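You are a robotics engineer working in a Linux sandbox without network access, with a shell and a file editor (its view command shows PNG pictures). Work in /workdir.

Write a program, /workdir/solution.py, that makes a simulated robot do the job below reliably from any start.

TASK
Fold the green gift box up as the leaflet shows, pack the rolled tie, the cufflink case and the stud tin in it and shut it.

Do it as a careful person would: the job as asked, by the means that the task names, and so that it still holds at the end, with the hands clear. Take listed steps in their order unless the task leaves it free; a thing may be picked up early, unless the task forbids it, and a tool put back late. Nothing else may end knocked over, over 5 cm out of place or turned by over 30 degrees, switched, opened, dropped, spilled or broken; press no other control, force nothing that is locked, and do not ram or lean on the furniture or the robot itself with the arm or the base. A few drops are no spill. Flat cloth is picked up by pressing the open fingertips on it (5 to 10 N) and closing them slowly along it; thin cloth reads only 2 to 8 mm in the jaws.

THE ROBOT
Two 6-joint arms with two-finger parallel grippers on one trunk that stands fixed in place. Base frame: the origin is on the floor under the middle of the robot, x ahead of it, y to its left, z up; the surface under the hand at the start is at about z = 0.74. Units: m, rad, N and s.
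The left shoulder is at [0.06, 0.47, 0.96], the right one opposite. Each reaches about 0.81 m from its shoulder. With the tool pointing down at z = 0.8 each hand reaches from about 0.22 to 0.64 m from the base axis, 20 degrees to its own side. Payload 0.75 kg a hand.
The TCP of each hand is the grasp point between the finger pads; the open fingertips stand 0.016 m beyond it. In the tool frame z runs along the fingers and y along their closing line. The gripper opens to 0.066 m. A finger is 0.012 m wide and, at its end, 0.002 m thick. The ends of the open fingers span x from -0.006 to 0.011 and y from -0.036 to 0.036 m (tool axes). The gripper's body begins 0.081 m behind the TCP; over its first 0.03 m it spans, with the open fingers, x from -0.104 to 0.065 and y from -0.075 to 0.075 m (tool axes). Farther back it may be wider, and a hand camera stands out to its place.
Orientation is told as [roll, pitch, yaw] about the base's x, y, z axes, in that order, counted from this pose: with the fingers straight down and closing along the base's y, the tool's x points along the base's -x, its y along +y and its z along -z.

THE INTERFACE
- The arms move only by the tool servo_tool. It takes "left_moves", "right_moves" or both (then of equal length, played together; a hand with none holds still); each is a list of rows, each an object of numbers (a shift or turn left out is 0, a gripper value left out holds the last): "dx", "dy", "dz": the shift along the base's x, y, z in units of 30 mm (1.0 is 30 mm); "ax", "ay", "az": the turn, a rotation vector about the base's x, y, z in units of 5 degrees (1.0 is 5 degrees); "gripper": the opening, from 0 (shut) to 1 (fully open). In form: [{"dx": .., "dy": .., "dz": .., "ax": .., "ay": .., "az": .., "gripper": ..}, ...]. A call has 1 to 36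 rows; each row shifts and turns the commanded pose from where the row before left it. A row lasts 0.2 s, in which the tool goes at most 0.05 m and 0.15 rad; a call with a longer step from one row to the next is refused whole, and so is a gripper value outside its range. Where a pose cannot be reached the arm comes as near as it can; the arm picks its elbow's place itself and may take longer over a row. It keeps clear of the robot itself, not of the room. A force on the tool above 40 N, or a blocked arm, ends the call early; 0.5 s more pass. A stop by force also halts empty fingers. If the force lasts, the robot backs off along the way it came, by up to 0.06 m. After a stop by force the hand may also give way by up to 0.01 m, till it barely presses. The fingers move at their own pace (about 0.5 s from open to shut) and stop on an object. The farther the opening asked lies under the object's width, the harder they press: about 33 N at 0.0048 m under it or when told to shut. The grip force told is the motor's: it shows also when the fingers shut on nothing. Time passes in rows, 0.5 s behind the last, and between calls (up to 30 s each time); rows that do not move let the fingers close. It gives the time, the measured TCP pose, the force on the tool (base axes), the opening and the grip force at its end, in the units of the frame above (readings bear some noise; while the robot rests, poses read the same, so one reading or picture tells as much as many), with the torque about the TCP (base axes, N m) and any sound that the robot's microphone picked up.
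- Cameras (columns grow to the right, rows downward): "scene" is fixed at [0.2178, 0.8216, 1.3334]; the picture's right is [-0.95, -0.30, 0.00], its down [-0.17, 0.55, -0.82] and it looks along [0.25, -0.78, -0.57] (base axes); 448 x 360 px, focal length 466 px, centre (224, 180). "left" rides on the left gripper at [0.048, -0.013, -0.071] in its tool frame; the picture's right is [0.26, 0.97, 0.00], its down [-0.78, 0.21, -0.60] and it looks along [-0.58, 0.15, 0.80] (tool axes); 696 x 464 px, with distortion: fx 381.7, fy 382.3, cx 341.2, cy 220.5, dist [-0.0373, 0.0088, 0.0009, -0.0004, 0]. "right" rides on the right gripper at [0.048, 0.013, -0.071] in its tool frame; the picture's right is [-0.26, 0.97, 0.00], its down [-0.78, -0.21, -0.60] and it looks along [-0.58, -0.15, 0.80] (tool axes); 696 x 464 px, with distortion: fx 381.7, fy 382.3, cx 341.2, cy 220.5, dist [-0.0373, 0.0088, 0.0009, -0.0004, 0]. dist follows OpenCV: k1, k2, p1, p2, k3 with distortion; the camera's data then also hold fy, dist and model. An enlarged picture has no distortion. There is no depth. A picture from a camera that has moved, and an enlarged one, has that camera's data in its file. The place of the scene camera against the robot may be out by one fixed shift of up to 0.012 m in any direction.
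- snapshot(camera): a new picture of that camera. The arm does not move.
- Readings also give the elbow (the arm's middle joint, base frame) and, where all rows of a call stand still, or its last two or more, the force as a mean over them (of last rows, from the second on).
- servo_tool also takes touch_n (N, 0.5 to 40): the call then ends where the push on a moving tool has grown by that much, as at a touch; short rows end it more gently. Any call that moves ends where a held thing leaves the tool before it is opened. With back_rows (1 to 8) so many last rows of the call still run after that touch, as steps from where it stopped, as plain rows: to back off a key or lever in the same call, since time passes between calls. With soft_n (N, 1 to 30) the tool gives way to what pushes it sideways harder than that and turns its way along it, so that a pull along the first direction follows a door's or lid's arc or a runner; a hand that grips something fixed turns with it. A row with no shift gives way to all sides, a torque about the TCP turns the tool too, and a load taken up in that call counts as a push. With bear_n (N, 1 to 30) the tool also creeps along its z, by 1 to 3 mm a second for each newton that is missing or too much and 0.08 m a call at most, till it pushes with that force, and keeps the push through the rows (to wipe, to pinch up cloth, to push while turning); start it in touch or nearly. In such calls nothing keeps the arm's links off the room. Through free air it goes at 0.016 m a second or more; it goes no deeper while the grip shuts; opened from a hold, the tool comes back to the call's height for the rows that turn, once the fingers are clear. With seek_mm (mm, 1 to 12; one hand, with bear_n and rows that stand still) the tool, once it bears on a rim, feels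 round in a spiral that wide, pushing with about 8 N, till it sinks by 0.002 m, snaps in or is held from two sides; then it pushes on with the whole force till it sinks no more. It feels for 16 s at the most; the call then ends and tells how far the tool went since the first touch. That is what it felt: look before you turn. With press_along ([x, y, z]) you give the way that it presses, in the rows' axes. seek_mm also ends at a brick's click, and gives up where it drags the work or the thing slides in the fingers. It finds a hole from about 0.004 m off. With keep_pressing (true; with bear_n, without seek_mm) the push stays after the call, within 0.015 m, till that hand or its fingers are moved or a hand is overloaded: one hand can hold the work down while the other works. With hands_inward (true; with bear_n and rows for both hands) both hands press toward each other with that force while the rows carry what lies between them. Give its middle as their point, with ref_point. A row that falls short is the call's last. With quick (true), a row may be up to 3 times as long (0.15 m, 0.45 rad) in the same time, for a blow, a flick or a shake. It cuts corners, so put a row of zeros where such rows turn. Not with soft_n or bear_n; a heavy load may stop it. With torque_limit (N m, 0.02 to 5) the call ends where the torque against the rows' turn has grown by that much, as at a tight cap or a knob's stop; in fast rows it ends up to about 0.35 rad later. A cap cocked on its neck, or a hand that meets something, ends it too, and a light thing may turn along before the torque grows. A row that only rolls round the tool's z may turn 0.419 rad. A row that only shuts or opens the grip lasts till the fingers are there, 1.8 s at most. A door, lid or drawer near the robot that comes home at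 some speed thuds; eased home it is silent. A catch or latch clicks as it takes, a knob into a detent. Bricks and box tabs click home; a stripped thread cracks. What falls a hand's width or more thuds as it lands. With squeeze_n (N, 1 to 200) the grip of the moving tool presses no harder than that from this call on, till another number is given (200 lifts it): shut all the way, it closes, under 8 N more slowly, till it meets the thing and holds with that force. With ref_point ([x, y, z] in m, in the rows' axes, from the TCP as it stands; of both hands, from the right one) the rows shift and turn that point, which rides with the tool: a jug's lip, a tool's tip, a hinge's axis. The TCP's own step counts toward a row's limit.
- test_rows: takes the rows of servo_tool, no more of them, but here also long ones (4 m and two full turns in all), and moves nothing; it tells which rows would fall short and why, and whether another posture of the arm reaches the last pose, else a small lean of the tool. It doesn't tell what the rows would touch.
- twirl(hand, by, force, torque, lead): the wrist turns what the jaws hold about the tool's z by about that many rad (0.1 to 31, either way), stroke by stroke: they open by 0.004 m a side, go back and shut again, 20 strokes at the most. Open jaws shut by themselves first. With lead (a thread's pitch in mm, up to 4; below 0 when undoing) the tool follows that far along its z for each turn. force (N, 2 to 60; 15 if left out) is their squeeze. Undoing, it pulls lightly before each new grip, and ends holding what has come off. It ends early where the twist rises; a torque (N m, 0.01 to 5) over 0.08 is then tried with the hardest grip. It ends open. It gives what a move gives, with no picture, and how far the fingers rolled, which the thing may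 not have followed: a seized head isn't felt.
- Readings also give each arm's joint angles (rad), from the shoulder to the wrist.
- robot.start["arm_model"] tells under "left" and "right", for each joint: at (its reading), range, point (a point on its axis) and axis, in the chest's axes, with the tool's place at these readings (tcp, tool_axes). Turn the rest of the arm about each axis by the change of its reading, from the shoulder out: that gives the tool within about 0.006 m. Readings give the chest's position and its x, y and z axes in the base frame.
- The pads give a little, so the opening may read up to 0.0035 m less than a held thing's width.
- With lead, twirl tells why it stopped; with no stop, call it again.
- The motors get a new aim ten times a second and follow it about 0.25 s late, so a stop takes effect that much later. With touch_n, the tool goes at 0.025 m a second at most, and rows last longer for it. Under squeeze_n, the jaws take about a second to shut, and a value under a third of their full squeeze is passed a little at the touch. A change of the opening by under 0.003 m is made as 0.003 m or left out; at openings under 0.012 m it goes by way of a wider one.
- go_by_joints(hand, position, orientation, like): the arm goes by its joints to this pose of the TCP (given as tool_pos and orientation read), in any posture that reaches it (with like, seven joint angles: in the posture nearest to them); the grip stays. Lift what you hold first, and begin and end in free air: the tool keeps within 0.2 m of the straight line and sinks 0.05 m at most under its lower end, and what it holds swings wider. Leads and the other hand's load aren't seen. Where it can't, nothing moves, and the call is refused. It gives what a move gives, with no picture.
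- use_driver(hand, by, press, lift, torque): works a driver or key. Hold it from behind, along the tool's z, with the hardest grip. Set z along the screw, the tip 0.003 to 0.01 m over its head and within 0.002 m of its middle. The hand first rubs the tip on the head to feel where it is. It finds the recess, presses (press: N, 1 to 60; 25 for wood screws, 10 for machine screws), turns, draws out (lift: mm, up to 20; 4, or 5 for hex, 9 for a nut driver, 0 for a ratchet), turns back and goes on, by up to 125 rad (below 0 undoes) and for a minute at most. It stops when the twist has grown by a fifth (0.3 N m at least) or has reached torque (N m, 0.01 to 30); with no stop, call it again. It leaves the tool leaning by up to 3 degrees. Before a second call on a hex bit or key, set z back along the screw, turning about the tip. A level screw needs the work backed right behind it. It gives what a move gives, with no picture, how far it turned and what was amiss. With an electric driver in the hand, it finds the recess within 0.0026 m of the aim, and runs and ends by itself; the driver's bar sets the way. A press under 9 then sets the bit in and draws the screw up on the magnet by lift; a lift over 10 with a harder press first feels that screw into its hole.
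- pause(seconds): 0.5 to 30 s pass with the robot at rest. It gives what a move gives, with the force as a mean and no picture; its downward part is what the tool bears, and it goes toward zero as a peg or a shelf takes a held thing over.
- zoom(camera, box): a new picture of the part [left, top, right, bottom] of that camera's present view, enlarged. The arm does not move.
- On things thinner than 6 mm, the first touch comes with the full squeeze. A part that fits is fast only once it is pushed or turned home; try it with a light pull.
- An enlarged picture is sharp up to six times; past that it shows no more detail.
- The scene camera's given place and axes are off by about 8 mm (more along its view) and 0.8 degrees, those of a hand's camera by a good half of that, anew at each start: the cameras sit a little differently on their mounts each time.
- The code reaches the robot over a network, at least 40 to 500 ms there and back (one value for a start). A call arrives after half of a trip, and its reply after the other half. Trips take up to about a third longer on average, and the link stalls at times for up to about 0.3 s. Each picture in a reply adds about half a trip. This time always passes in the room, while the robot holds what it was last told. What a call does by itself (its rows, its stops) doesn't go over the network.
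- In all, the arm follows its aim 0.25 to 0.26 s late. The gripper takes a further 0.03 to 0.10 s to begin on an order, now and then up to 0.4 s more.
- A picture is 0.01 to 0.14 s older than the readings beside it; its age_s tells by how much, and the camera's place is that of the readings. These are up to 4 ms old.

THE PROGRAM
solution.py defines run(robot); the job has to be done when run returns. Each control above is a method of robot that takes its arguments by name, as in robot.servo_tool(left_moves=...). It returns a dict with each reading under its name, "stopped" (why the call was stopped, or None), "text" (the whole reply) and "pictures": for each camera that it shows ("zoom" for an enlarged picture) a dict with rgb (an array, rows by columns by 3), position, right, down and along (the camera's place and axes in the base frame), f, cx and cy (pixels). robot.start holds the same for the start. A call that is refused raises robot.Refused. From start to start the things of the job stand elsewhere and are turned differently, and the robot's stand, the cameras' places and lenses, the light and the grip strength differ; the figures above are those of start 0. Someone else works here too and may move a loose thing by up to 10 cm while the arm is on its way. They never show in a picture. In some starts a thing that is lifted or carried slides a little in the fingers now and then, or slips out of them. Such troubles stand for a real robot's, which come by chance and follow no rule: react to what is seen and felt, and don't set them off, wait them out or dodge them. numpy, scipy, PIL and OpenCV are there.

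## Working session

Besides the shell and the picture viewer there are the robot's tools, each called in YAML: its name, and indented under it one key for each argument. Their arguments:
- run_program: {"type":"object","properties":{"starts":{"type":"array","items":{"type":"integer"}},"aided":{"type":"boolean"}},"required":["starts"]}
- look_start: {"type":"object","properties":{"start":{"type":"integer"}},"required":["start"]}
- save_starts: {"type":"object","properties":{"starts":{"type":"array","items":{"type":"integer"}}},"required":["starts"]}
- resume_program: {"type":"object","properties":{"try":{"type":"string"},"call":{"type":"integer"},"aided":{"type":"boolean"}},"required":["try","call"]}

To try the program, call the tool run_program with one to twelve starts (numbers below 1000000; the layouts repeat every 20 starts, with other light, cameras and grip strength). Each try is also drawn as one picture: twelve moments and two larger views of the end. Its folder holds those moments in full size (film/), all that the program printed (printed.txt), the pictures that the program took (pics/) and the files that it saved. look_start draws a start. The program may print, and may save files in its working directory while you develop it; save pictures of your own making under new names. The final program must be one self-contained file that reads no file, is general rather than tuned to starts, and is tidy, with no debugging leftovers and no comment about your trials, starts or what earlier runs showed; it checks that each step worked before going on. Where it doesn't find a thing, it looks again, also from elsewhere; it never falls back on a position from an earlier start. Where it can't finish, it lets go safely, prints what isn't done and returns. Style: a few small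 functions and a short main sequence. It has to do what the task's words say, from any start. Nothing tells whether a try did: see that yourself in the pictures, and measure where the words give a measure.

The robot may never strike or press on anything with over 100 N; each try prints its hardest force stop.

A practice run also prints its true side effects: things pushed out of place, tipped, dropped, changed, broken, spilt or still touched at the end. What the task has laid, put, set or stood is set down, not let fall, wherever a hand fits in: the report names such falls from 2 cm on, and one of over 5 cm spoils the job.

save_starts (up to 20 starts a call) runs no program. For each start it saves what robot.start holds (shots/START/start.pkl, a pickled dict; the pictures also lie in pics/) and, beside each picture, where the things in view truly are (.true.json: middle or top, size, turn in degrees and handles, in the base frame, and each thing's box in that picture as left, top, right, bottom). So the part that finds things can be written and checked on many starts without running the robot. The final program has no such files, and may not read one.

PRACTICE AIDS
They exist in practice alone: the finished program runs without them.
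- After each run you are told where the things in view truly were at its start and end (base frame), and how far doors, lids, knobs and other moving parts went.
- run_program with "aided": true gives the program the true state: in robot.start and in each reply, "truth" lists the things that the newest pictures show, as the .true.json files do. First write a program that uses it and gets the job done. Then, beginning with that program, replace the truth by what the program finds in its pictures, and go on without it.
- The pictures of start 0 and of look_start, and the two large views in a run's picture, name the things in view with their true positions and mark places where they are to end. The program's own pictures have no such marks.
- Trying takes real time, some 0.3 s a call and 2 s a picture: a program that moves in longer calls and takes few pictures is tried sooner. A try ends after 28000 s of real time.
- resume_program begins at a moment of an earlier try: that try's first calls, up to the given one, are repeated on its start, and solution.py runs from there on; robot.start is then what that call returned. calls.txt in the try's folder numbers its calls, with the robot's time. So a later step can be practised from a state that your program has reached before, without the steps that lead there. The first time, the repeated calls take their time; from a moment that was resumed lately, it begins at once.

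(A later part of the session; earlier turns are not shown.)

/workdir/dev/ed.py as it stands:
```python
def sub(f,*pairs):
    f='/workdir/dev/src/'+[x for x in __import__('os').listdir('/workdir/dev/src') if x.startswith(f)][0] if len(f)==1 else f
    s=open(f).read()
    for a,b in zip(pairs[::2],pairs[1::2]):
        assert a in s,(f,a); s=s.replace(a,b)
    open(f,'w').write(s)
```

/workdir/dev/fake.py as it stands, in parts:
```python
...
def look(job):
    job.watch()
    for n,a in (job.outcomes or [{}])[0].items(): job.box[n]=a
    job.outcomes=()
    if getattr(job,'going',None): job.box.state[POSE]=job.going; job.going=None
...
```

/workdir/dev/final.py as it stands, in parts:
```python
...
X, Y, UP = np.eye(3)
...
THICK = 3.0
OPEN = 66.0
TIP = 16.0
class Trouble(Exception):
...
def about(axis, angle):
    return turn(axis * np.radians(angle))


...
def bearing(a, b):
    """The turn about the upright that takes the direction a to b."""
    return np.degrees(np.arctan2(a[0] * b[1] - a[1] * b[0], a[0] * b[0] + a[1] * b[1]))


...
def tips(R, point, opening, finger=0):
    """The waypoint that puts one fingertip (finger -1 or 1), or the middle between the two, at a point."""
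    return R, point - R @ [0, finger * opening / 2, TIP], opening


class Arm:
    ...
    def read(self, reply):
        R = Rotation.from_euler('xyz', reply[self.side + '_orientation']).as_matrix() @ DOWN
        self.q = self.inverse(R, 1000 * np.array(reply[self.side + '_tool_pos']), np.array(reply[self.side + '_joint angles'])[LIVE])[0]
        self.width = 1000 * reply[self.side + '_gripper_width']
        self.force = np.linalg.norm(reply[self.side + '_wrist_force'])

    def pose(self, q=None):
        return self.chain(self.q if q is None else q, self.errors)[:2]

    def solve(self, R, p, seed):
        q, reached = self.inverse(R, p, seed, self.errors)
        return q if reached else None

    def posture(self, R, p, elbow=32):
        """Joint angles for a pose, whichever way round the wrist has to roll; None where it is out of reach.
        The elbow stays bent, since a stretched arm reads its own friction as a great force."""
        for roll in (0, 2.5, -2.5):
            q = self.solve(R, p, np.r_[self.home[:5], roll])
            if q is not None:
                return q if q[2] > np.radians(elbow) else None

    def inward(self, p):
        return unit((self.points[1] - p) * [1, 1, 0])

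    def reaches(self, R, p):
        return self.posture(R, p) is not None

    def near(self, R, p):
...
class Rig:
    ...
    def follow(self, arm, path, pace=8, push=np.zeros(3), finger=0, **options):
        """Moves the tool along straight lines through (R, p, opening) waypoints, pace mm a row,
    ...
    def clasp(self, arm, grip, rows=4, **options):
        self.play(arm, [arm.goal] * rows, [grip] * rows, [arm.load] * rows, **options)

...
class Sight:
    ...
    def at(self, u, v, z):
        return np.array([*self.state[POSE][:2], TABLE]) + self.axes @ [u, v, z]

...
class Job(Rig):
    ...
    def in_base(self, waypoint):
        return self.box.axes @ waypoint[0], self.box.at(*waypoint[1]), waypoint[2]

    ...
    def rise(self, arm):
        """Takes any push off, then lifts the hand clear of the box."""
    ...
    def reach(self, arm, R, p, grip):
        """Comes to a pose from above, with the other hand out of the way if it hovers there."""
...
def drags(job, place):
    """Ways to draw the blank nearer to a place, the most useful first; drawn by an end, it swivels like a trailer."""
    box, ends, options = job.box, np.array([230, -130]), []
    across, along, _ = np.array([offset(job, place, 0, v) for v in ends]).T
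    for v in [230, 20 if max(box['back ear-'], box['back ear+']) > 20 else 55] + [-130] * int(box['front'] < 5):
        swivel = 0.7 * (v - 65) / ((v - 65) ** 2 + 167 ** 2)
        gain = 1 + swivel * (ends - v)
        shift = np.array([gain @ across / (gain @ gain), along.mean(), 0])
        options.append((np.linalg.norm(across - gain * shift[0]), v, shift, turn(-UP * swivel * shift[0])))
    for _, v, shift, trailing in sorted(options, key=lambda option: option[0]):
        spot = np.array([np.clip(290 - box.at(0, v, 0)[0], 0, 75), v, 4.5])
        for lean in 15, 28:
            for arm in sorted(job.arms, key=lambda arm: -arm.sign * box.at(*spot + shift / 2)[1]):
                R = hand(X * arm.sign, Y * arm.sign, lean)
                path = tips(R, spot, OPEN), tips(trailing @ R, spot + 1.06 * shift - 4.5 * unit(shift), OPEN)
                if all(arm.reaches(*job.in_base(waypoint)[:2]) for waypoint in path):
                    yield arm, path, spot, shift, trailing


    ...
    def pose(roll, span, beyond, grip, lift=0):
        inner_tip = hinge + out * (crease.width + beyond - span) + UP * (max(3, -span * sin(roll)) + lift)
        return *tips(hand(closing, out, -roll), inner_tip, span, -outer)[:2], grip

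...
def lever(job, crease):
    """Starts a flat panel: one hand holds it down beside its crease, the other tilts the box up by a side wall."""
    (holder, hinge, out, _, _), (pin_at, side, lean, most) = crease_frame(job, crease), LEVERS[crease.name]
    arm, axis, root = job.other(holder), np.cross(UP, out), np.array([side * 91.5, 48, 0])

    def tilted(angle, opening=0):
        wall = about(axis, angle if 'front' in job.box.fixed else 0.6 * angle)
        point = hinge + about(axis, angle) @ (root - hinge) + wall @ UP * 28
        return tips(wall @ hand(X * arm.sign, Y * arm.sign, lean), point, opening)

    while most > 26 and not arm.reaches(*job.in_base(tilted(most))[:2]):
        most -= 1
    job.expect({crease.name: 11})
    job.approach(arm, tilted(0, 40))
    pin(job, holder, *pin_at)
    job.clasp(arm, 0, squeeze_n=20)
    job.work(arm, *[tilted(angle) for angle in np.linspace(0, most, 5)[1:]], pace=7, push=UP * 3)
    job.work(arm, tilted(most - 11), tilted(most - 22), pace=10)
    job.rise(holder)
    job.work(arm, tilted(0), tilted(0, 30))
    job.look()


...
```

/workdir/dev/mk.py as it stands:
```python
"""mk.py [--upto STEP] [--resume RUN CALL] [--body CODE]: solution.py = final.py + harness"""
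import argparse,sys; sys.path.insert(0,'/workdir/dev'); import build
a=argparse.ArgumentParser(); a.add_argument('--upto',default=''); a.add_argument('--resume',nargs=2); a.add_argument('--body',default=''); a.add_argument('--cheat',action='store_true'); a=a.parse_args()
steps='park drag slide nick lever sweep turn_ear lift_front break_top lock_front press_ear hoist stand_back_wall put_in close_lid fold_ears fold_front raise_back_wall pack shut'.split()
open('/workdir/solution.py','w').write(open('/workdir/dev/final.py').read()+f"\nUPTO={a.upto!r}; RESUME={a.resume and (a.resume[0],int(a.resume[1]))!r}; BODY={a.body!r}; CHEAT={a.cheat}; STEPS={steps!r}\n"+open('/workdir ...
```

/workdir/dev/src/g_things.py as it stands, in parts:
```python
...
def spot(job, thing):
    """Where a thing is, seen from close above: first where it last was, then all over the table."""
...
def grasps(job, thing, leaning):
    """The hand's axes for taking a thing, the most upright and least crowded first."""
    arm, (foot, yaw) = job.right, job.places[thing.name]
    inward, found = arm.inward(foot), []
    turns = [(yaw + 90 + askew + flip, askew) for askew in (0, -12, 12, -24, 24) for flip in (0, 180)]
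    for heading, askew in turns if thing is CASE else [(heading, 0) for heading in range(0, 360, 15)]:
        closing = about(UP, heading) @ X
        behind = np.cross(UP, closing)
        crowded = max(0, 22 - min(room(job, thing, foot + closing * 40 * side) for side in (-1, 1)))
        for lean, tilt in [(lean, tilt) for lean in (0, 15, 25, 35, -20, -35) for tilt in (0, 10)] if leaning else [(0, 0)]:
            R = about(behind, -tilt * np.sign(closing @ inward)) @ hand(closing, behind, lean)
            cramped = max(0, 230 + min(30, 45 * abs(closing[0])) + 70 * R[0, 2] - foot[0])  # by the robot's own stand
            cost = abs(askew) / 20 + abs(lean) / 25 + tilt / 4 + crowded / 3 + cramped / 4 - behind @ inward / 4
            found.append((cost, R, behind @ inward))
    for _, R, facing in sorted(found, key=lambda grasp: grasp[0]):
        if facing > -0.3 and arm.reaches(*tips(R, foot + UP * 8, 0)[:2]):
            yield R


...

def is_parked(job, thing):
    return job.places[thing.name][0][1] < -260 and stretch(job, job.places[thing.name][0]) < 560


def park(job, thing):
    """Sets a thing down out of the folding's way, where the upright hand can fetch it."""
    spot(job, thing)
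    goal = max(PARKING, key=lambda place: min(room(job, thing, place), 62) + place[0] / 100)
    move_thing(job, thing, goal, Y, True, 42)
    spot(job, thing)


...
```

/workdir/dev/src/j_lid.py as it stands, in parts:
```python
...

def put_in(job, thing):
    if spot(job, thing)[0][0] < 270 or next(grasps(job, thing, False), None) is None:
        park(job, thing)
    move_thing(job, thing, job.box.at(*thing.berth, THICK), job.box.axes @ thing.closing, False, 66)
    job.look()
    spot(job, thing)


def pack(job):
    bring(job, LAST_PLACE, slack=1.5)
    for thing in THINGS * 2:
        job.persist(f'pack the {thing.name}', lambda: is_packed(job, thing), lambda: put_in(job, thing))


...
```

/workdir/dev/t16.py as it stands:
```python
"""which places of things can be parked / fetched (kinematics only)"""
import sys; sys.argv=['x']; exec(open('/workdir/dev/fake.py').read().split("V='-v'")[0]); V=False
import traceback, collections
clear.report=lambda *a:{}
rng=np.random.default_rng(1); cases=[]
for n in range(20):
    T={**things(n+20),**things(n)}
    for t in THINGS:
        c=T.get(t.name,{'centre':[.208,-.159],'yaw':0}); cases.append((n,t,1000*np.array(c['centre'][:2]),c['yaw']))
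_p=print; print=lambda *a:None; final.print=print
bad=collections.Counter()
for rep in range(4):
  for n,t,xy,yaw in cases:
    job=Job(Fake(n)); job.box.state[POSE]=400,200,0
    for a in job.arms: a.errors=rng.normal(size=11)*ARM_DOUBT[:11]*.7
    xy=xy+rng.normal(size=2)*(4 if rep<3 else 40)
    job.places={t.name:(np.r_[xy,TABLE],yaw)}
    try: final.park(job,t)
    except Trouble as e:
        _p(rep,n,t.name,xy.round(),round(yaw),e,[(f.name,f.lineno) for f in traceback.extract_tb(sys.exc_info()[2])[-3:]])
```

```bash
cd /workdir; python3 - <<'E'
import sys; sys.path.insert(0,'dev')
from ed import sub
sub('b',"""    def reaches(self, R, p):
        return self.posture(R, p) is not None
""","""    def reaches(self, first, *others):
        \"\"\"Whether the arm can take up a waypoint and go on from there through others.\"\"\"
        q = self.posture(*first[:2])
        for R, p, _ in others:
            q = None if q is None else self.solve(R, p, q)
        return q is not None
""")
sub('h',"arm.reaches(*job.in_base(waypoint)[:2]) for waypoint in path","arm.reaches(job.in_base(waypoint)) for waypoint in path","arm.reaches(*job.in_base(tilted(most))[:2])","arm.reaches(job.in_base(tilted(most)))")
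s=open('dev/src/g_things.py').read()
a=s.index("    for _, R, facing in sorted(found"); b=s.index("def is_parked")
s=s[:a]+'''    return [R for _, R, facing in sorted(found, key=lambda grasp: grasp[0]) if facing > -0.3]


def plan_move(job, thing, goal, closing, height, leaning):
    """Waypoints from a thing to a goal, low but for the last part, that leave the jaws closing along a line;
    None where the arm has no such way."""
    arm, foot = job.right, job.places[thing.name][0]
    there, here = arm.inward(goal), arm.inward(foot)
    freed = foot + (here * 15 if foot[0] > 300 else X * 25) * leaning
    before = goal + (foot - goal) * (min(1, 200 / np.linalg.norm(foot - goal)) if height > 45 else 0.5)
    for R in grasps(job, thing, leaning):
        spin = bearing(R[:, 0], here) + bearing(here, there) + (bearing(there, closing) + 180) % 180 - 90
        path = [tips(about(UP, spin * share) @ R, point + UP * (z + 7), 0) for point, z, share in (
            (foot, 0, 0), (foot, 12, 0), (freed, 42, 0), (before, 42, 0.5), (before, height, 0.7), (goal, height, 1), (goal, 0, 1))]
        if arm.reaches(*path):
            return path


def move_thing(job, thing, path):
    """Picks a thing up, carries it along a path and sets it down; where the way is barred it puts it back."""
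    arm, (R, p, _) = job.right, path[0]
    job.reach(arm, R, p - R[:, 2] * 50, OPEN)
    job.follow(arm, [(R, p, OPEN)], pace=6)
    if arm.pose()[1][2] > p[2] + 9:
        raise Trouble(f'the fingers met something above the {thing.name}')
    job.clasp(arm, 0, squeeze_n=12)
    if abs(arm.width - thing.width) > 9:
        raise Trouble(f'the jaws missed the {thing.name}')
    try:
        job.follow(arm, path[1:-1], pace=12)
    except Trouble:
        if arm.width > 15:
            job.follow(arm, [(R, np.r_[path[2][1][:2], max(path[2][1][2], arm.pose()[1][2])], 0), path[0]])
        raise
    job.follow(arm, path[-1:], pace=6, push=-UP * 2)
    job.clasp(arm, min(OPEN, thing.width + 12))
    job.places[thing.name] = path[-1][1] + path[-1][0][:, 2] * TIP - UP * 7, 0
    job.rise(arm)


'''+s[b:]
s=s.replace("""    move_thing(job, thing, goal, Y, True, 42)
""","""    path = plan_move(job, thing, goal, Y, 42, leaning=True)
    if path is None:
        raise Trouble(f'the {thing.name} is out of reach')
    move_thing(job, thing, path)
""")
open('dev/src/g_things.py','w').write(s)
s=open('dev/src/j_lid.py').read()
a=s.index("def put_in"); b=s.index("def pack(")
s=s[:a]+'''def put_in(job, thing):
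    """Sets a thing down in the box with the hand upright; one that lies too far or too near for that is moved first."""
    foot, _ = spot(job, thing)
    path = plan_move(job, thing, job.box.at(*thing.berth, THICK), job.box.axes @ thing.closing, 66, leaning=False)
    if path is None or foot[0] < 265:
        return park(job, thing)
    move_thing(job, thing, path)
    job.look()
    spot(job, thing)


'''+s[b:]
open('dev/src/j_lid.py','w').write(s)
E
python3 dev/fake.py -r 0 1 2 3 4 5 6 8 9 10 11 12 13 2>&1 | cut -c1-220 | grep -v "^ \[" | head -8; time python3 dev/t16.py
```

```text
   JUMP right ['g', 'park', 'move_thing', 'follow'] [[ 26.  44.  81.  12.  22. -18.]
   JUMP right ['g', 'park', 'move_thing', 'follow'] [[ 26.  39.  93.  30.  21. -41.]
 {'llim4': 0, 'lelbow': 30, 'rlim4': 11}
park cufflink case {'rlim1': 4, 'r-leaf': -75}
nick side+ {'llim5': 8, 'llim1': 11}
sweep side+ {'hands': 24, 'l-leaf': 23}
sweep side- {'r-plate': 8, 'hands': 24, 'rlim1': 12}
turn_ear front ear+ {'rlim1': 4, 'r-leaf': 7, 'relbow': 32}
3 9 cufflink case [ 683. -111.] -97 the cufflink case is out of reach [('<module>', 18), ('g', 38), ('park', 854)]
real	1m10.111s
user	1m9.994s
sys	0m0.218s
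```

```bash
cd /workdir; python3 - <<'E'
import sys; sys.path.insert(0,'dev')
from ed import sub
sub('b',"""            stop = reply['stopped'] or ('out of reach' in reply['text']) * f'the {arm.side} arm fell short'
""","""            stop = reply['stopped'] or ('the arm fell short' if 'out of reach' in reply['text'] else '')
""","""            if stop:
                raise Trouble(stop)
""","""            if 'fell short' in stop and np.linalg.norm(arm.pose()[1] - arm.pose(joints[-1])[1]) < 25:
                return
            if stop:
                raise Trouble(stop)
""")
E
python3 dev/fake.py -p $(seq 0 19) 2>&1 | cut -c1-200 | grep "cal "; python3 dev/mk.py; cp -r dev/src dev/src_076
```

```text
  cal {'llim4': 1}
  cal {'llim4': 0}
  cal {}
  cal {'llim4': 1}
  cal {'llim4': 11}
  cal {'llim4': 1}
  cal {'llim4': 12}
  cal {'llim4': 1}
  cal {'llim4': 2}
  cal {'llim4': 13}
  cal {'lelbow': 30, 'llim4': 0, 'rlim4': 13}
  cal {'llim4': 1, 'rlim4': 12}
  cal {}
  cal {'llim4': 2}
  cal {'llim4': 1}
  cal {'llim4': 3}
  cal {'llim4': 6}
  cal {'llim4': 13}
  cal {'llim4': 10}
  cal {'llim4': 13}
```

run_program:
  starts: [24,27,32,36,37,38,39,40,41,42,43,46]
  aided: true

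```text
start 24: the program ran to its end; ended at 2314 s after 904 calls; force stops 0; side effects: none; picture: runs/076_start24/film.png
truly, at the start (base frame, m): green gift box middle [0.435, 0.035, 0.741], turned 5.0 degrees; rolled tie middle [0.623, -0.142, 0.757], turned -28.0 degrees; green gift box inside top [0.435, 0.036, 0.743], turned 5.0 degrees; cufflink case middle [0.601, -0.234, 0.753], turned 42.0 degrees; stud tin middle [0.435, -0.218, 0.751], turned -61.0 degrees; green gift box inner wall middle [0.45, -0.125, 0.741], turned to 0.0 degrees (shut 90.0, open 0.0); green gift box left back ear middle [0.31, 0.128, 0.741], turned to 0.0 degrees (shut 90.0, open 0.0); green gift box left side middle [0.32, 0.024, 0.741], turned to 0.0 degrees (shut 90.0, open 0.0); green gift box back wall middle [0.425, 0.14, 0.741], turned to -0.0 degrees (shut 90.0, open 0.0); green gift box wall top middle [0.448, -0.098, 0.741], turned to -0.0 degrees (shut 90.0, open 0.0); green gift box front wall middle [0.445, -0.071, 0.741], turned to -0.0 degrees (shut 90.0, open 0.0); green gift box left lid wing middle [0.31, 0.233, 0.741], turned to 0.0 degrees (shut 90.0, open 0.0); green gift box lid middle [0.415, 0.24, 0.741], turned to 0.0 degrees (shut 90.0, open 0.0); green gift box left front ear middle [0.33, -0.083, 0.741], turned to -0.0 degrees (shut 90.0, open 0.0); green gift box right front ear middle [0.56, -0.061, 0.741], turned to -0.0 degrees (shut 90.0, open 0.0); green gift box right back ear middle [0.54, 0.15, 0.741], turned to 0.0 degrees (shut 90.0, open 0.0)
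truly, at the end (base frame, m): green gift box middle [0.34, -0.025, 0.741], turned 0.0 degrees; green gift box inside top [0.34, -0.024, 0.743], turned 0.0 degrees; green gift box wall top middle [0.34, -0.104, 0.79], turned to 80.4 degrees (shut 90.0, open 0.0); green gift box inner wall middle [0.34, -0.1, 0.767], turned to 98.7 degrees (shut 90.0, open 0.0); green gift box front wall middle [0.34, -0.107, 0.766], turned to 89.5 degrees (shut 90.0, open 0.0); green gift box lid middle [0.34, -0.018, 0.786], turned to 94.9 degrees (shut 90.0, open 0.0); green gift box lid flap middle [0.34, -0.095, 0.763], turned to 84.8 degrees (shut 90.0, open 0.0); green gift box left lid wing middle [0.254, -0.02, 0.768], turned to 93.6 degrees (shut 90.0, open 0.0); green gift box left side middle [0.249, -0.025, 0.766], turned to 90.5 degrees (shut 90.0, open 0.0); green gift box left back ear middle [0.276, 0.053, 0.765], turned to 89.5 degrees (shut 90.0, open 0.0); green gift box right lid wing middle [0.427, -0.021, 0.768], turned to 91.0 degrees (shut 90.0, open 0.0); green gift box right side middle [0.431, -0.026, 0.766], turned to 91.4 degrees (shut 90.0, open 0.0); green gift box back wall middle [0.341, 0.057, 0.766], turned to 87.6 degrees (shut 90.0, open 0.0)
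truly, parts that move: green gift box inner wall turns from 90 (shut) to 0 (open) degrees: 0 at the start, 0 to 109.3 on the way, 98.7 at the end; green gift box left back ear turns from 90 (shut) to 0 (open) degrees: 0 at the start, -75.3 to 172 on the way, 89.5 at the end; green gift box left side turns from 90 (shut) to 0 (open) degrees: 0 at the start, 0 to 160.5 on the way, 90.5 at the end; green gift box back wall turns from 90 (shut) to 0 (open) degrees: -0 at the start, -3.2 to 90.8 on the way, 87.6 at the end; green gift box wall top turns from 90 (shut) to 0 (open) degrees: -0 at the start, -0.2 to 96.5 on the way, 80.4 at the end; green gift box front wall turns from 90 (shut) to 0 (open) degrees: -0 at the start, -1 to 90.5 on the way, 89.5 at the end; green gift box left lid wing turns from 90 (shut) to 0 (open) degrees: 0 at the start, 0 to 172 on the way, 93.6 at the end; green gift box lid turns from 90 (shut) to 0 (open) degrees: 0 at the start, -0.2 to 94.9 on the way, 94.9 at the end

start 27: the program ran to its end; ended at 2002 s after 946 calls; force stops 0; side effects: none; picture: runs/076_start27/film.png
truly, at the start (base frame, m): green gift box middle [0.313, 0.131, 0.741], turned 23.0 degrees; green gift box inside top [0.312, 0.133, 0.743], turned 23.0 degrees; cufflink case middle [0.369, -0.103, 0.753], turned -70.0 degrees; stud tin middle [0.291, -0.112, 0.751], turned -68.0 degrees; green gift box inner wall middle [0.376, -0.016, 0.741], turned to 0.0 degrees (shut 90.0, open 0.0); green gift box wall top middle [0.366, 0.009, 0.741], turned to -0.0 degrees (shut 90.0, open 0.0); green gift box left front ear middle [0.249, -0.013, 0.741], turned to -0.0 degrees (shut 90.0, open 0.0); green gift box front wall middle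 [0.355, 0.034, 0.741], turned to -0.0 degrees (shut 90.0, open 0.0); green gift box right side middle [0.419, 0.177, 0.741], turned to 0.0 degrees (shut 90.0, open 0.0); green gift box back wall middle [0.271, 0.228, 0.741], turned to -0.0 degrees (shut 90.0, open 0.0); green gift box left side middle [0.207, 0.085, 0.741], turned to 0.0 degrees (shut 90.0, open 0.0); green gift box right front ear middle [0.461, 0.079, 0.741], turned to -0.0 degrees (shut 90.0, open 0.0); green gift box right back ear middle [0.377, 0.274, 0.741], turned to 0.0 degrees (shut 90.0, open 0.0); green gift box left back ear middle [0.165, 0.182, 0.741], turned to 0.0 degrees (shut 90.0, open 0.0); box leaflet middle [0.632, 0.147, 0.873], turned -97.0 degrees; green gift box lid middle [0.231, 0.321, 0.741], turned to 0.0 degrees (shut 90.0, open 0.0)
truly, at the end (base frame, m): green gift box middle [0.347, -0.03, 0.741], turned 0.0 degrees; green gift box wall top middle [0.347, -0.109, 0.79], turned to 79.7 degrees (shut 90.0, open 0.0); green gift box lid flap middle [0.347, -0.1, 0.768], turned to 86.5 degrees (shut 90.0, open 0.0); green gift box inner wall middle [0.347, -0.105, 0.767], turned to 99.3 degrees (shut 90.0, open 0.0); green gift box front wall middle [0.347, -0.112, 0.766], turned to 89.5 degrees (shut 90.0, open 0.0); green gift box lid middle [0.347, -0.023, 0.789], turned to 93.2 degrees (shut 90.0, open 0.0); green gift box left lid wing middle [0.26, -0.026, 0.77], turned to 90.4 degrees (shut 90.0, open 0.0); green gift box left side middle [0.256, -0.031, 0.766], turned to 91.5 degrees (shut 90.0, open 0.0); green gift box right lid wing middle [0.434, -0.026, 0.77], turned to 90.4 degrees (shut 90.0, open 0.0); green gift box right side middle [0.438, -0.03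, 0.766], turned to 90.9 degrees (shut 90.0, open 0.0); green gift box back wall middle [0.346, 0.052, 0.766], turned to 87.4 degrees (shut 90.0, open 0.0); box leaflet middle [0.633, 0.147, 0.873], turned -97.0 degrees
truly, parts that move: green gift box inner wall turns from 90 (shut) to 0 (open) degrees: 0 at the start, 0 to 108.9 on the way, 99.3 at the end; green gift box wall top turns from 90 (shut) to 0 (open) degrees: -0 at the start, -0.2 to 95.5 on the way, 79.7 at the end; green gift box left front ear turns from 90 (shut) to 0 (open) degrees: -0 at the start, -77 to 157.5 on the way, 89.6 at the end; green gift box front wall turns from 90 (shut) to 0 (open) degrees: -0 at the start, -0.1 to 90.5 on the way, 89.5 at the end; green gift box right side turns from 90 (shut) to 0 (open) degrees: 0 at the start, 0 to 148.8 on the way, 90.9 at the end; green gift box back wall turns from 90 (shut) to 0 (open) degrees: -0 at the start, -3.2 to 90.7 on the way, 87.4 at the end; green gift box left side turns from 90 (shut) to 0 (open) degrees: 0 at the start, 0 to 161 on the way, 91.5 at the end; green gift box right front ear turns from 90 (shut) to 0 (open) degrees: -0 at the start, -32.7 to 155.1 on the way, 89.6 at the end

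start 32: the program ran to its end; ended at 2185 s after 957 calls; force stops 0; side effects: none; picture: runs/076_start32/film.png
truly, at the start (base frame, m): green gift box middle [0.432, 0.249, 0.741], turned -34.0 degrees; rolled tie middle [0.534, -0.144, 0.757], turned 32.0 degrees; green gift box inside top [0.433, 0.25, 0.743], turned -34.0 degrees; cufflink case middle [0.521, 0.031, 0.753], turned -154.0 degrees; stud tin middle [0.383, -0.005, 0.751], turned 47.0 degrees; green gift box left side middle [0.336, 0.314, 0.741], turned to 0.0 degrees (shut 90.0, open 0.0); green gift box left front ear middle [0.276, 0.225, 0.741], turned to -0.0 degrees (shut 90.0, open 0.0); green gift box front wall middle [0.373, 0.161, 0.741], turned to -0.0 degrees (shut 90.0, open 0.0); green gift box left back ear middle [0.396, 0.401, 0.741], turned to 0.0 degrees (shut 90.0, open 0.0); green gift box back wall middle [0.492, 0.336, 0.741], turned to -0.0 degrees (shut 90.0, open 0.0); green gift box wall top middle [0.358, 0.139, 0.741], turned to -0.0 degrees (shut 90.0, open 0.0); green gift box inner wall middle [0.343, 0.116, 0.741], turned to 0.0 degrees (shut 90.0, open 0.0); green gift box right side middle [0.528, 0.184, 0.741], turned to 0.0 degrees (shut 90.0, open 0.0); green gift box right front ear middle [0.468, 0.095, 0.741], turned to -0.0 degrees (shut 90.0, open 0.0); green gift box right back ear middle [0.587, 0.271, 0.741], turned to 0.0 degrees (shut 90.0, open 0.0); green gift box left lid wing middle [0.462, 0.481, 0.741], turned to 0.0 degrees (shut 90.0, open 0.0)
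truly, at the end (base frame, m): green gift box middle [0.337, -0.019, 0.741], turned 1.0 degrees; green gift box inside top [0.337, -0.018, 0.743], turned 1.0 degrees; green gift box wall top middle [0.338, -0.098, 0.79], turned to 80.5 degrees (shut 90.0, open 0.0); green gift box inner wall middle [0.338, -0.094, 0.767], turned to 98.5 degrees (shut 90.0, open 0.0); green gift box front wall middle [0.338, -0.101, 0.766], turned to 89.5 degrees (shut 90.0, open 0.0); green gift box lid flap middle [0.338, -0.09, 0.766], turned to 85.9 degrees (shut 90.0, open 0.0); green gift box lid middle [0.337, -0.012, 0.788], turned to 93.8 degrees (shut 90.0, open 0.0); green gift box left lid wing middle [0.251, -0.016, 0.769], turned to 92.4 degrees (shut 90.0, open 0.0); green gift box left side middle [0.246, -0.021, 0.766], turned to 90.6 degrees (shut 90.0, open 0.0); green gift box left back ear middle [0.272, 0.058, 0.765], turned to 89.5 degrees (shut 90.0, open 0.0); green gift box right lid wing middle [0.424, -0.014, 0.769], turned to 89.6 degrees (shut 90.0, open 0.0); green gift box right side middle [0.429, -0.018, 0.766], turned to 89.4 degrees (shut 90.0, open 0.0); green gift box back wall middle [0.336, 0.063, 0.766], turned to 87.5 degrees (shut 90.0, open 0.0)
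truly, parts that move: green gift box left side turns from 90 (shut) to 0 (open) degrees: 0 at the start, 0 to 161 on the way, 90.6 at the end; green gift box left front ear turns from 90 (shut) to 0 (open) degrees: -0 at the start, -77.5 to 153.8 on the way, 89.6 at the end; green gift box front wall turns from 90 (shut) to 0 (open) degrees: -0 at the start, -1.1 to 90.5 on the way, 89.5 at the end; green gift box left back ear turns from 90 (shut) to 0 (open) degrees: 0 at the start, -77.4 to 172 on the way, 89.5 at the end; green gift box back wall turns from 90 (shut) to 0 (open) degrees: -0 at the start, -3.7 to 90.7 on the way, 87.5 at the end; green gift box wall top turns from 90 (shut) to 0 (open) degrees: -0 at the start, -0.2 to 97.3 on the way, 80.5 at the end; green gift box inner wall turns from 90 (shut) to 0 (open) degrees: 0 at the start, 0 to 107.3 on the way, 98.5 at the end; green gift box right side turns from 90 (shut) to 0 (open) degrees: 0 at the start, 0 to 148.1 on the way, 89.4 at the end

start 36: the program ran to its end; ended at 2357 s after 989 calls; force stops 0; side effects: none; picture: runs/076_start36/film.png
truly, at the start (base frame, m): green gift box middle [0.436, 0.073, 0.741], turned 25.0 degrees; rolled tie middle [0.393, -0.344, 0.757], turned -24.0 degrees; green gift box inside top [0.435, 0.074, 0.743], turned 25.0 degrees; cufflink case middle [0.594, -0.264, 0.753], turned 153.0 degrees; stud tin middle [0.505, -0.241, 0.751], turned -154.0 degrees; green gift box left side middle [0.332, 0.023, 0.741], turned to 0.0 degrees (shut 90.0, open 0.0); green gift box left back ear middle [0.287, 0.118, 0.741], turned to 0.0 degrees (shut 90.0, open 0.0); green gift box left front ear middle [0.378, -0.074, 0.741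], turned to -0.0 degrees (shut 90.0, open 0.0); green gift box back wall middle [0.391, 0.168, 0.741], turned to -0.0 degrees (shut 90.0, open 0.0); green gift box front wall middle [0.481, -0.023, 0.741], turned to -0.0 degrees (shut 90.0, open 0.0); green gift box wall top middle [0.493, -0.048, 0.741], turned to -0.0 degrees (shut 90.0, open 0.0); green gift box inner wall middle [0.505, -0.072, 0.741], turned to -0.0 degrees (shut 90.0, open 0.0); green gift box left lid wing middle [0.251, 0.216, 0.741], turned to 0.0 degrees (shut 90.0, open 0.0); green gift box right side middle [0.541, 0.122, 0.741], turned to 0.0 degrees (shut 90.0, open 0.0); green gift box lid middle [0.348, 0.259, 0.741], turned to -0.0 degrees (shut 90.0, open 0.0); green gift box right back ear middle [0.495, 0.217, 0.741], turned to 0.0 degrees (shut 90.0, open 0.0)
truly, at the end (base frame, m): green gift box middle [0.348, -0.02, 0.741], turned 0.0 degrees; green gift box inside top [0.348, -0.019, 0.743], turned 0.0 degrees; green gift box wall top middle [0.349, -0.099, 0.79], turned to 79.0 degrees (shut 90.0, open 0.0); green gift box inner wall middle [0.349, -0.095, 0.767], turned to 100.0 degrees (shut 90.0, open 0.0); green gift box front wall middle [0.349, -0.102, 0.766], turned to 89.5 degrees (shut 90.0, open 0.0); green gift box lid flap middle [0.349, -0.09, 0.763], turned to 84.8 degrees (shut 90.0, open 0.0); green gift box lid middle [0.348, -0.013, 0.786], turned to 94.9 degrees (shut 90.0, open 0.0); green gift box left lid wing middle [0.262, -0.016, 0.768], turned to 92.2 degrees (shut 90.0, open 0.0); green gift box left side middle [0.256, -0.021, 0.766], turned to 89.6 degrees (shut 90.0, open 0.0); green gift box right lid wing middle [0.434, -0.015, 0.768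], turned to 92.0 degrees (shut 90.0, open 0.0); green gift box left back ear middle [0.283, 0.058, 0.766], turned to 89.4 degrees (shut 90.0, open 0.0); green gift box right side middle [0.439, -0.02, 0.766], turned to 91.4 degrees (shut 90.0, open 0.0); green gift box back wall middle [0.347, 0.062, 0.766], turned to 87.5 degrees (shut 90.0, open 0.0)
truly, parts that move: green gift box left side turns from 90 (shut) to 0 (open) degrees: 0 at the start, 0 to 160 on the way, 89.6 at the end; green gift box left back ear turns from 90 (shut) to 0 (open) degrees: 0 at the start, -72.3 to 172 on the way, 89.4 at the end; green gift box left front ear turns from 90 (shut) to 0 (open) degrees: -0 at the start, -72.3 to 152.5 on the way, 89.6 at the end; green gift box back wall turns from 90 (shut) to 0 (open) degrees: -0 at the start, -2.9 to 90.7 on the way, 87.5 at the end; green gift box front wall turns from 90 (shut) to 0 (open) degrees: -0 at the start, -0.1 to 90.3 on the way, 89.5 at the end; green gift box wall top turns from 90 (shut) to 0 (open) degrees: -0 at the start, -0.5 to 94.8 on the way, 79 at the end; green gift box inner wall turns from 90 (shut) to 0 (open) degrees: -0 at the start, -1.5 to 109.3 on the way, 100 at the end; green gift box left lid wing turns from 90 (shut) to 0 (open) degrees: 0 at the start, 0 to 172 on the way, 92.2 at the end

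start 37: the program ran to its end; ended at 2277 s after 1030 calls; force stops 1, the hardest at 40 N; side effects: none; picture: runs/076_start37/film.png
truly, at the start (base frame, m): green gift box middle [0.424, 0.057, 0.741], turned -27.0 degrees; rolled tie middle [0.582, -0.136, 0.757], turned 149.0 degrees; green gift box inside top [0.424, 0.059, 0.743], turned -27.0 degrees; cufflink case middle [0.634, -0.302, 0.753], turned -48.0 degrees; stud tin middle [0.429, -0.207, 0.751], turned -61.0 degrees; green gift box inner wall middle [0.35, -0.085, 0.741], turned to 0.0 degrees (shut 90.0, open 0.0); green gift box wall top middle [0.362, -0.061, 0.741], turned to -0.0 degrees (shut 90.0, open 0.0); green gift box left side middle [0.321, 0.11, 0.741], turned to 0.0 degrees (shut 90.0, open 0.0); green gift box right front ear middle [0.477, -0.092, 0.741], turned to -0.0 degrees (shut 90.0, open 0.0); green gift box front wall middle [0.375, -0.037, 0.741], turned to -0.0 degrees (shut 90.0, open 0.0); green gift box left front ear middle [0.272, 0.015, 0.741], turned to -0.0 degrees (shut 90.0, open 0.0); green gift box left back ear middle [0.37, 0.204, 0.741], turned to 0.0 degrees (shut 90.0, open 0.0); green gift box back wall middle [0.472, 0.151, 0.741], turned to -0.0 degrees (shut 90.0, open 0.0); green gift box right side middle [0.526, 0.004, 0.741], turned to 0.0 degrees (shut 90.0, open 0.0); green gift box right back ear middle [0.575, 0.097, 0.741], turned to 0.0 degrees (shut 90.0, open 0.0); green gift box lid middle [0.519, 0.24, 0.741], turned to 0.0 degrees (shut 90.0, open 0.0)
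truly, at the end (base frame, m): green gift box middle [0.339, -0.038, 0.741], turned -2.0 degrees; green gift box inside top [0.339, -0.036, 0.743], turned -2.0 degrees; green gift box wall top middle [0.337, -0.116, 0.79], turned to 84.5 degrees (shut 90.0, open 0.0); green gift box front wall middle [0.336, -0.12, 0.766], turned to 89.4 degrees (shut 90.0, open 0.0); green gift box inner wall middle [0.337, -0.112, 0.767], turned to 94.6 degrees (shut 90.0, open 0.0); green gift box lid middle [0.339, -0.031, 0.787], turned to 94.5 degrees (shut 90.0, open 0.0); green gift box lid flap middle [0.337, -0.108, 0.764], turned to 85.2 degrees (shut 90.0, open 0.0); green gift box left lid wing middle [0.252, -0.031, 0.768], turned to 91.1 degrees (shut 90.0, open 0.0); green gift box left side middle [0.247, -0.035, 0.766], turned to 89.5 degrees (shut 90.0, open 0.0); green gift box left back ear middle [0.276, 0.042, 0.766], turned to 89.4 degrees (shut 90.0, open 0.0); green gift box right lid wing middle [0.426, -0.035, 0.768], turned to 90.6 degrees (shut 90.0, open 0.0); green gift box right side middle [0.429, -0.04, 0.766], turned to 91.5 degrees (shut 90.0, open 0.0); green gift box back wall middle [0.341, 0.045, 0.766], turned to 87.5 degrees (shut 90.0, open 0.0)
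truly, parts that move: green gift box inner wall turns from 90 (shut) to 0 (open) degrees: 0 at the start, 0 to 108.8 on the way, 94.6 at the end; green gift box wall top turns from 90 (shut) to 0 (open) degrees: -0 at the start, -0.2 to 93.5 on the way, 84.5 at the end; green gift box left side turns from 90 (shut) to 0 (open) degrees: 0 at the start, 0 to 150 on the way, 89.5 at the end; green gift box right front ear turns from 90 (shut) to 0 (open) degrees: -0 at the start, -32.6 to 151.2 on the way, 89.6 at the end; green gift box front wall turns from 90 (shut) to 0 (open) degrees: -0 at the start, -4.9 to 90.1 on the way, 89.4 at the end; green gift box left front ear turns from 90 (shut) to 0 (open) degrees: -0 at the start, -44 to 152.7 on the way, 89.6 at the end; green gift box left back ear turns from 90 (shut) to 0 (open) degrees: 0 at the start, -43.9 to 172 on the way, 89.4 at the end; green gift box back wall turns from 90 (shut) to 0 (open) degrees: -0 at the start, -1.3 to 90.7 on the way, 87.5 at the end

start 38: the program ran to its end; ended at 1741 s after 817 calls; force stops 0; side effects: none; picture: runs/076_start38/film.png
truly, at the start (base frame, m): green gift box middle [0.387, 0.006, 0.741], turned -13.0 degrees; rolled tie middle [0.572, -0.323, 0.757], turned 171.0 degrees; green gift box inside top [0.387, 0.007, 0.743], turned -13.0 degrees; cufflink case middle [0.317, -0.36, 0.753], turned 135.0 degrees; stud tin middle [0.565, -0.128, 0.751], turned -126.0 degrees; green gift box left side middle [0.274, 0.033, 0.741], turned to 0.0 degrees (shut 90.0, open 0.0); green gift box inner wall middle [0.35, -0.15, 0.741], turned to 0.0 degrees (shut 90.0, open 0.0); green gift box left front ear middle [0.25, -0.072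, 0.741], turned to -0.0 degrees (shut 90.0, open 0.0); green gift box wall top middle [0.356, -0.124, 0.741], turned to -0.0 degrees (shut 90.0, open 0.0); green gift box front wall middle [0.362, -0.097, 0.741], turned to -0.0 degrees (shut 90.0, open 0.0); green gift box left back ear middle [0.299, 0.135, 0.741], turned to 0.0 degrees (shut 90.0, open 0.0); green gift box back wall middle [0.411, 0.109, 0.741], turned to -0.0 degrees (shut 90.0, open 0.0); green gift box right front ear middle [0.474, -0.125, 0.741], turned to -0.0 degrees (shut 90.0, open 0.0); green gift box right side middle [0.499, -0.021, 0.741], turned to 0.0 degrees (shut 90.0, open 0.0); green gift box left lid wing middle [0.333, 0.234, 0.741], turned to 0.0 degrees (shut 90.0, open 0.0); green gift box right back ear middle [0.523, 0.081, 0.741], turned to 0.0 degrees (shut 90.0, open 0.0)
truly, at the end (base frame, m): green gift box middle [0.344, -0.025, 0.741], turned 0.0 degrees; green gift box inside top [0.344, -0.023, 0.743], turned 0.0 degrees; green gift box wall top middle [0.345, -0.103, 0.79], turned to 85.4 degrees (shut 90.0, open 0.0); green gift box front wall middle [0.345, -0.107, 0.766], turned to 89.4 degrees (shut 90.0, open 0.0); green gift box inner wall middle [0.345, -0.099, 0.766], turned to 93.7 degrees (shut 90.0, open 0.0); green gift box lid middle [0.344, -0.018, 0.787], turned to 94.5 degrees (shut 90.0, open 0.0); green gift box lid flap middle [0.345, -0.095, 0.764], turned to 85.2 degrees (shut 90.0, open 0.0); green gift box left lid wing middle [0.257, -0.021, 0.768], turned to 90.6 degrees (shut 90.0, open 0.0); green gift box left side middle [0.253, -0.025, 0.766], turned to 89.5 degrees (shut 90.0, open 0.0); green gift box left back ear middle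 [0.279, 0.053, 0.766], turned to 89.5 degrees (shut 90.0, open 0.0); green gift box right lid wing middle [0.431, -0.019, 0.768], turned to 90.7 degrees (shut 90.0, open 0.0); green gift box right side middle [0.435, -0.024, 0.766], turned to 91.2 degrees (shut 90.0, open 0.0); green gift box back wall middle [0.344, 0.058, 0.766], turned to 87.5 degrees (shut 90.0, open 0.0)
truly, parts that move: green gift box left side turns from 90 (shut) to 0 (open) degrees: 0 at the start, 0 to 158.2 on the way, 89.5 at the end; green gift box inner wall turns from 90 (shut) to 0 (open) degrees: 0 at the start, 0 to 109.5 on the way, 93.7 at the end; green gift box left front ear turns from 90 (shut) to 0 (open) degrees: -0 at the start, -66 to 153.5 on the way, 89.6 at the end; green gift box wall top turns from 90 (shut) to 0 (open) degrees: -0 at the start, -0.1 to 92.2 on the way, 85.4 at the end; green gift box front wall turns from 90 (shut) to 0 (open) degrees: -0 at the start, -1.3 to 90.6 on the way, 89.4 at the end; green gift box left back ear turns from 90 (shut) to 0 (open) degrees: 0 at the start, -65.9 to 172 on the way, 89.5 at the end; green gift box back wall turns from 90 (shut) to 0 (open) degrees: -0 at the start, -2.4 to 90.7 on the way, 87.5 at the end; green gift box right front ear turns from 90 (shut) to 0 (open) degrees: -0 at the start, -41.4 to 152.9 on the way, 89.6 at the end

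start 39: the program ran to its end; ended at 2872 s after 1402 calls; force stops 2, the hardest at 53 N; side effects: none; picture: runs/076_start39/film.png
truly, at the start (base frame, m): green gift box middle [0.458, -0.005, 0.741], turned 13.0 degrees; rolled tie middle [0.535, -0.237, 0.757], turned 126.0 degrees; green gift box inside top [0.458, -0.004, 0.743], turned 13.0 degrees; cufflink case middle [0.411, -0.302, 0.753], turned 158.0 degrees; stud tin middle [0.282, -0.234, 0.751], turned -106.0 degrees; green gift box left side middle [0.345, -0.031, 0.741], turned to 0.0 degrees (shut 90.0, open 0.0); green gift box left back ear middle [0.322, 0.071, 0.741], turned to 0.0 degrees (shut 90.0, open 0.0); green gift box back wall middle [0.434, 0.098, 0.741], turned to -0.0 degrees (shut 90.0, open 0.0); green gift box left front ear middle [0.369, -0.136, 0.741], turned to -0.0 degrees (shut 90.0, open 0.0); green gift box front wall middle [0.482, -0.108, 0.741], turned to -0.0 degrees (shut 90.0, open 0.0); green gift box left lid wing middle [0.309, 0.175, 0.741], turned to 0.0 degrees (shut 90.0, open 0.0); green gift box wall top middle [0.488, -0.135, 0.741], turned to -0.0 degrees (shut 90.0, open 0.0); green gift box lid middle [0.412, 0.196, 0.741], turned to 0.0 degrees (shut 90.0, open 0.0); green gift box right side middle [0.571, 0.02, 0.741], turned to 0.0 degrees (shut 90.0, open 0.0); green gift box inner wall middle [0.494, -0.161, 0.741], turned to 0.0 degrees (shut 90.0, open 0.0); green gift box right back ear middle [0.547, 0.123, 0.741], turned to 0.0 degrees (shut 90.0, open 0.0)
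truly, at the end (base frame, m): green gift box middle [0.349, -0.032, 0.741], turned -2.0 degrees; green gift box inside top [0.349, -0.03, 0.743], turned -2.0 degrees; green gift box wall top middle [0.347, -0.11, 0.79], turned to 81.8 degrees (shut 90.0, open 0.0); green gift box inner wall middle [0.347, -0.106, 0.767], turned to 97.3 degrees (shut 90.0, open 0.0); green gift box front wall middle [0.347, -0.114, 0.766], turned to 89.5 degrees (shut 90.0, open 0.0); green gift box lid flap middle [0.348, -0.102, 0.767], turned to 86.0 degrees (shut 90.0, open 0.0); green gift box lid middle [0.35, -0.025, 0.788], turned to 93.7 degrees (shut 90.0, open 0.0); green gift box left lid wing middle [0.263, -0.025, 0.769], turned to 90.6 degrees (shut 90.0, open 0.0); green gift box left side middle [0.259, -0.029, 0.766], turned to 91.5 degrees (shut 90.0, open 0.0); green gift box right lid wing middle [0.436, -0.03, 0.769], turned to 90.7 degrees (shut 90.0, open 0.0); green gift box right side middle [0.441, -0.034, 0.766], turned to 90.3 degrees (shut 90.0, open 0.0); green gift box back wall middle [0.352, 0.051, 0.766], turned to 87.4 degrees (shut 90.0, open 0.0)
truly, parts that move: green gift box left side turns from 90 (shut) to 0 (open) degrees: 0 at the start, 0 to 153.9 on the way, 91.5 at the end; green gift box left back ear turns from 90 (shut) to 0 (open) degrees: 0 at the start, -56.4 to 172 on the way, 89.6 at the end; green gift box back wall turns from 90 (shut) to 0 (open) degrees: -0 at the start, -1.3 to 90.7 on the way, 87.4 at the end; green gift box left front ear turns from 90 (shut) to 0 (open) degrees: -0 at the start, -56.4 to 156.2 on the way, 89.6 at the end; green gift box front wall turns from 90 (shut) to 0 (open) degrees: -0 at the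 start, -1.1 to 90.5 on the way, 89.5 at the end; green gift box left lid wing turns from 90 (shut) to 0 (open) degrees: 0 at the start, 0 to 172 on the way, 90.6 at the end; green gift box wall top turns from 90 (shut) to 0 (open) degrees: -0 at the start, -0.2 to 95.8 on the way, 81.8 at the end; green gift box lid turns from 90 (shut) to 0 (open) degrees: 0 at the start, -0.1 to 93.7 on the way, 93.7 at the end

start 40: the program ran to its end; ended at 2198 s after 950 calls; force stops 0; side effects: none; picture: runs/076_start40/film.png
truly, at the start (base frame, m): green gift box middle [0.409, 0.108, 0.741], turned 32.0 degrees; rolled tie middle [0.506, -0.207, 0.757], turned 26.0 degrees; green gift box inside top [0.408, 0.109, 0.743], turned 32.0 degrees; cufflink case middle [0.592, -0.12, 0.753], turned 106.0 degrees; stud tin middle [0.28, -0.07, 0.751], turned -163.0 degrees; green gift box left side middle [0.311, 0.046, 0.741], turned to 0.0 degrees (shut 90.0, open 0.0); green gift box left back ear middle [0.255, 0.135, 0.741], turned to 0.0 degrees (shut 90.0, open 0.0); green gift box back wall middle [0.352, 0.197, 0.741], turned to -0.0 degrees (shut 90.0, open 0.0); green gift box front wall middle [0.465, 0.018, 0.741], turned to -0.0 degrees (shut 90.0, open 0.0); green gift box left front ear middle [0.368, -0.045, 0.741], turned to -0.0 degrees (shut 90.0, open 0.0); green gift box left lid wing middle [0.208, 0.228, 0.741], turned to 0.0 degrees (shut 90.0, open 0.0); green gift box lid middle [0.298, 0.282, 0.741], turned to -0.0 degrees (shut 90.0, open 0.0); green gift box right side middle [0.506, 0.169, 0.741], turned to 0.0 degrees (shut 90.0, open 0.0); green gift box right back ear middle [0.45, 0.258, 0.741], turned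 to 0.0 degrees (shut 90.0, open 0.0); green gift box wall top middle [0.48, -0.005, 0.741], turned to -0.0 degrees (shut 90.0, open 0.0); green gift box inner wall middle [0.494, -0.028, 0.741], turned to -0.0 degrees (shut 90.0, open 0.0)
truly, at the end (base frame, m): green gift box middle [0.342, -0.021, 0.741], turned 2.0 degrees; green gift box inside top [0.342, -0.019, 0.743], turned 2.0 degrees; green gift box wall top middle [0.344, -0.1, 0.79], turned to 88.1 degrees (shut 90.0, open 0.0); green gift box front wall middle [0.344, -0.103, 0.766], turned to 89.4 degrees (shut 90.0, open 0.0); green gift box inner wall middle [0.344, -0.096, 0.766], turned to 91.1 degrees (shut 90.0, open 0.0); green gift box lid middle [0.342, -0.014, 0.787], turned to 94.3 degrees (shut 90.0, open 0.0); green gift box lid flap middle [0.344, -0.091, 0.765], turned to 85.3 degrees (shut 90.0, open 0.0); green gift box left lid wing middle [0.256, -0.019, 0.768], turned to 92.2 degrees (shut 90.0, open 0.0); green gift box left side middle [0.25, -0.024, 0.766], turned to 89.5 degrees (shut 90.0, open 0.0); green gift box left back ear middle [0.275, 0.056, 0.766], turned to 89.6 degrees (shut 90.0, open 0.0); green gift box right lid wing middle [0.429, -0.014, 0.768], turned to 90.7 degrees (shut 90.0, open 0.0); green gift box right side middle [0.433, -0.019, 0.766], turned to 91.4 degrees (shut 90.0, open 0.0); green gift box back wall middle [0.34, 0.061, 0.766], turned to 87.5 degrees (shut 90.0, open 0.0)
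truly, parts that move: green gift box left side turns from 90 (shut) to 0 (open) degrees: 0 at the start, 0 to 160.2 on the way, 89.5 at the end; green gift box left back ear turns from 90 (shut) to 0 (open) degrees: 0 at the start, -74.3 to 172 on the way, 89.6 at the end; green gift box back wall turns from 90 (shut) to 0 (open) degrees: -0 at the start, -1.7 to 90.7 on the way, 87.5 at the end; green gift box front wall turns from 90 (shut) to 0 (open) degrees: -0 at the start, -2.3 to 90.6 on the way, 89.4 at the end; green gift box left front ear turns from 90 (shut) to 0 (open) degrees: -0 at the start, -74.3 to 151.7 on the way, 89.6 at the end; green gift box left lid wing turns from 90 (shut) to 0 (open) degrees: 0 at the start, 0 to 172 on the way, 92.2 at the end; green gift box lid turns from 90 (shut) to 0 (open) degrees: -0 at the start, -1.3 to 94.3 on the way, 94.3 at the end; green gift box right side turns from 90 (shut) to 0 (open) degrees: 0 at the start, 0 to 148.8 on the way, 91.4 at the end

start 41: the program ran to its end; ended at 1848 s after 868 calls; force stops 1, the hardest at 40 N; side effects: none; picture: runs/076_start41/film.png
truly, at the start (base frame, m): green gift box middle [0.323, 0.145, 0.741], turned -2.0 degrees; rolled tie middle [0.449, -0.098, 0.757], turned 111.0 degrees; green gift box inside top [0.323, 0.147, 0.743], turned -2.0 degrees; cufflink case middle [0.366, -0.155, 0.753], turned -95.0 degrees; stud tin middle [0.349, -0.07, 0.751], turned 45.0 degrees; green gift box back wall middle [0.326, 0.251, 0.741], turned to -0.0 degrees (shut 90.0, open 0.0); green gift box right back ear middle [0.442, 0.247, 0.741], turned to 0.0 degrees (shut 90.0, open 0.0); green gift box right side middle [0.439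, 0.141, 0.741], turned to 0.0 degrees (shut 90.0, open 0.0); green gift box lid middle [0.329, 0.351, 0.741], turned to 0.0 degrees (shut 90.0, open 0.0); green gift box right lid wing middle [0.435, 0.351, 0.741], turned to 0.0 degrees (shut 90.0, open 0.0); green gift box left back ear middle [0.211, 0.254, 0.741], turned to 0.0 degrees (shut 90.0, open 0.0); green gift box left side middle [0.207, 0.148, 0.741], turned to -0.0 degrees (shut 90.0, open 0.0); green gift box front wall middle [0.32, 0.039, 0.741], turned to -0.0 degrees (shut 90.0, open 0.0); green gift box right front ear middle [0.435, 0.034, 0.741], turned to -0.0 degrees (shut 90.0, open 0.0); green gift box wall top middle [0.319, 0.012, 0.741], turned to -0.0 degrees (shut 90.0, open 0.0); green gift box inner wall middle [0.318, -0.015, 0.741], turned to 0.0 degrees (shut 90.0, open 0.0)
truly, at the end (base frame, m): green gift box middle [0.353, -0.025, 0.741], turned -1.0 degrees; green gift box inside top [0.353, -0.023, 0.743], turned -1.0 degrees; green gift box wall top middle [0.352, -0.104, 0.79], turned to 80.9 degrees (shut 90.0, open 0.0); green gift box inner wall middle [0.352, -0.1, 0.767], turned to 98.1 degrees (shut 90.0, open 0.0); green gift box front wall middle [0.352, -0.107, 0.766], turned to 89.5 degrees (shut 90.0, open 0.0); green gift box lid flap middle [0.353, -0.095, 0.764], turned to 85.0 degrees (shut 90.0, open 0.0); green gift box lid middle [0.353, -0.018, 0.786], turned to 94.7 degrees (shut 90.0, open 0.0); green gift box left lid wing middle [0.267, -0.019, 0.768], turned to 90.7 degrees (shut 90.0, open 0.0); green gift box left side middle [0.262, -0.024, 0.766], turned to 89.6 degrees (shut 90.0, open 0.0); green gift box right lid wing middle [0.44,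 -0.021, 0.768], turned to 90.7 degrees (shut 90.0, open 0.0); green gift box left back ear middle [0.29, 0.054, 0.766], turned to 89.4 degrees (shut 90.0, open 0.0); green gift box right side middle [0.444, -0.026, 0.766], turned to 91.4 degrees (shut 90.0, open 0.0); green gift box back wall middle [0.354, 0.058, 0.766], turned to 87.5 degrees (shut 90.0, open 0.0); box leaflet middle [0.705, 0.281, 0.873], turned -83.0 degrees
truly, parts that move: green gift box back wall turns from 90 (shut) to 0 (open) degrees: -0 at the start, -2.7 to 90.7 on the way, 87.5 at the end; green gift box right back ear turns from 90 (shut) to 0 (open) degrees: 0 at the start, -33.5 to 172 on the way, 95.3 at the end; green gift box right side turns from 90 (shut) to 0 (open) degrees: 0 at the start, 0 to 149 on the way, 91.4 at the end; green gift box lid turns from 90 (shut) to 0 (open) degrees: 0 at the start, -0.9 to 94.7 on the way, 94.7 at the end; green gift box right lid wing turns from 90 (shut) to 0 (open) degrees: 0 at the start, 0 to 172 on the way, 90.7 at the end; green gift box left back ear turns from 90 (shut) to 0 (open) degrees: 0 at the start, -57.7 to 172 on the way, 89.4 at the end; green gift box left side turns from 90 (shut) to 0 (open) degrees: -0 at the start, -0 to 154.2 on the way, 89.6 at the end; green gift box front wall turns from 90 (shut) to 0 (open) degrees: -0 at the start, -0 to 90.5 on the way, 89.5 at the end

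start 42: the program ran to its end; ended at 2123 s after 985 calls; force stops 1, the hardest at 40 N; side effects: none; picture: runs/076_start42/film.png
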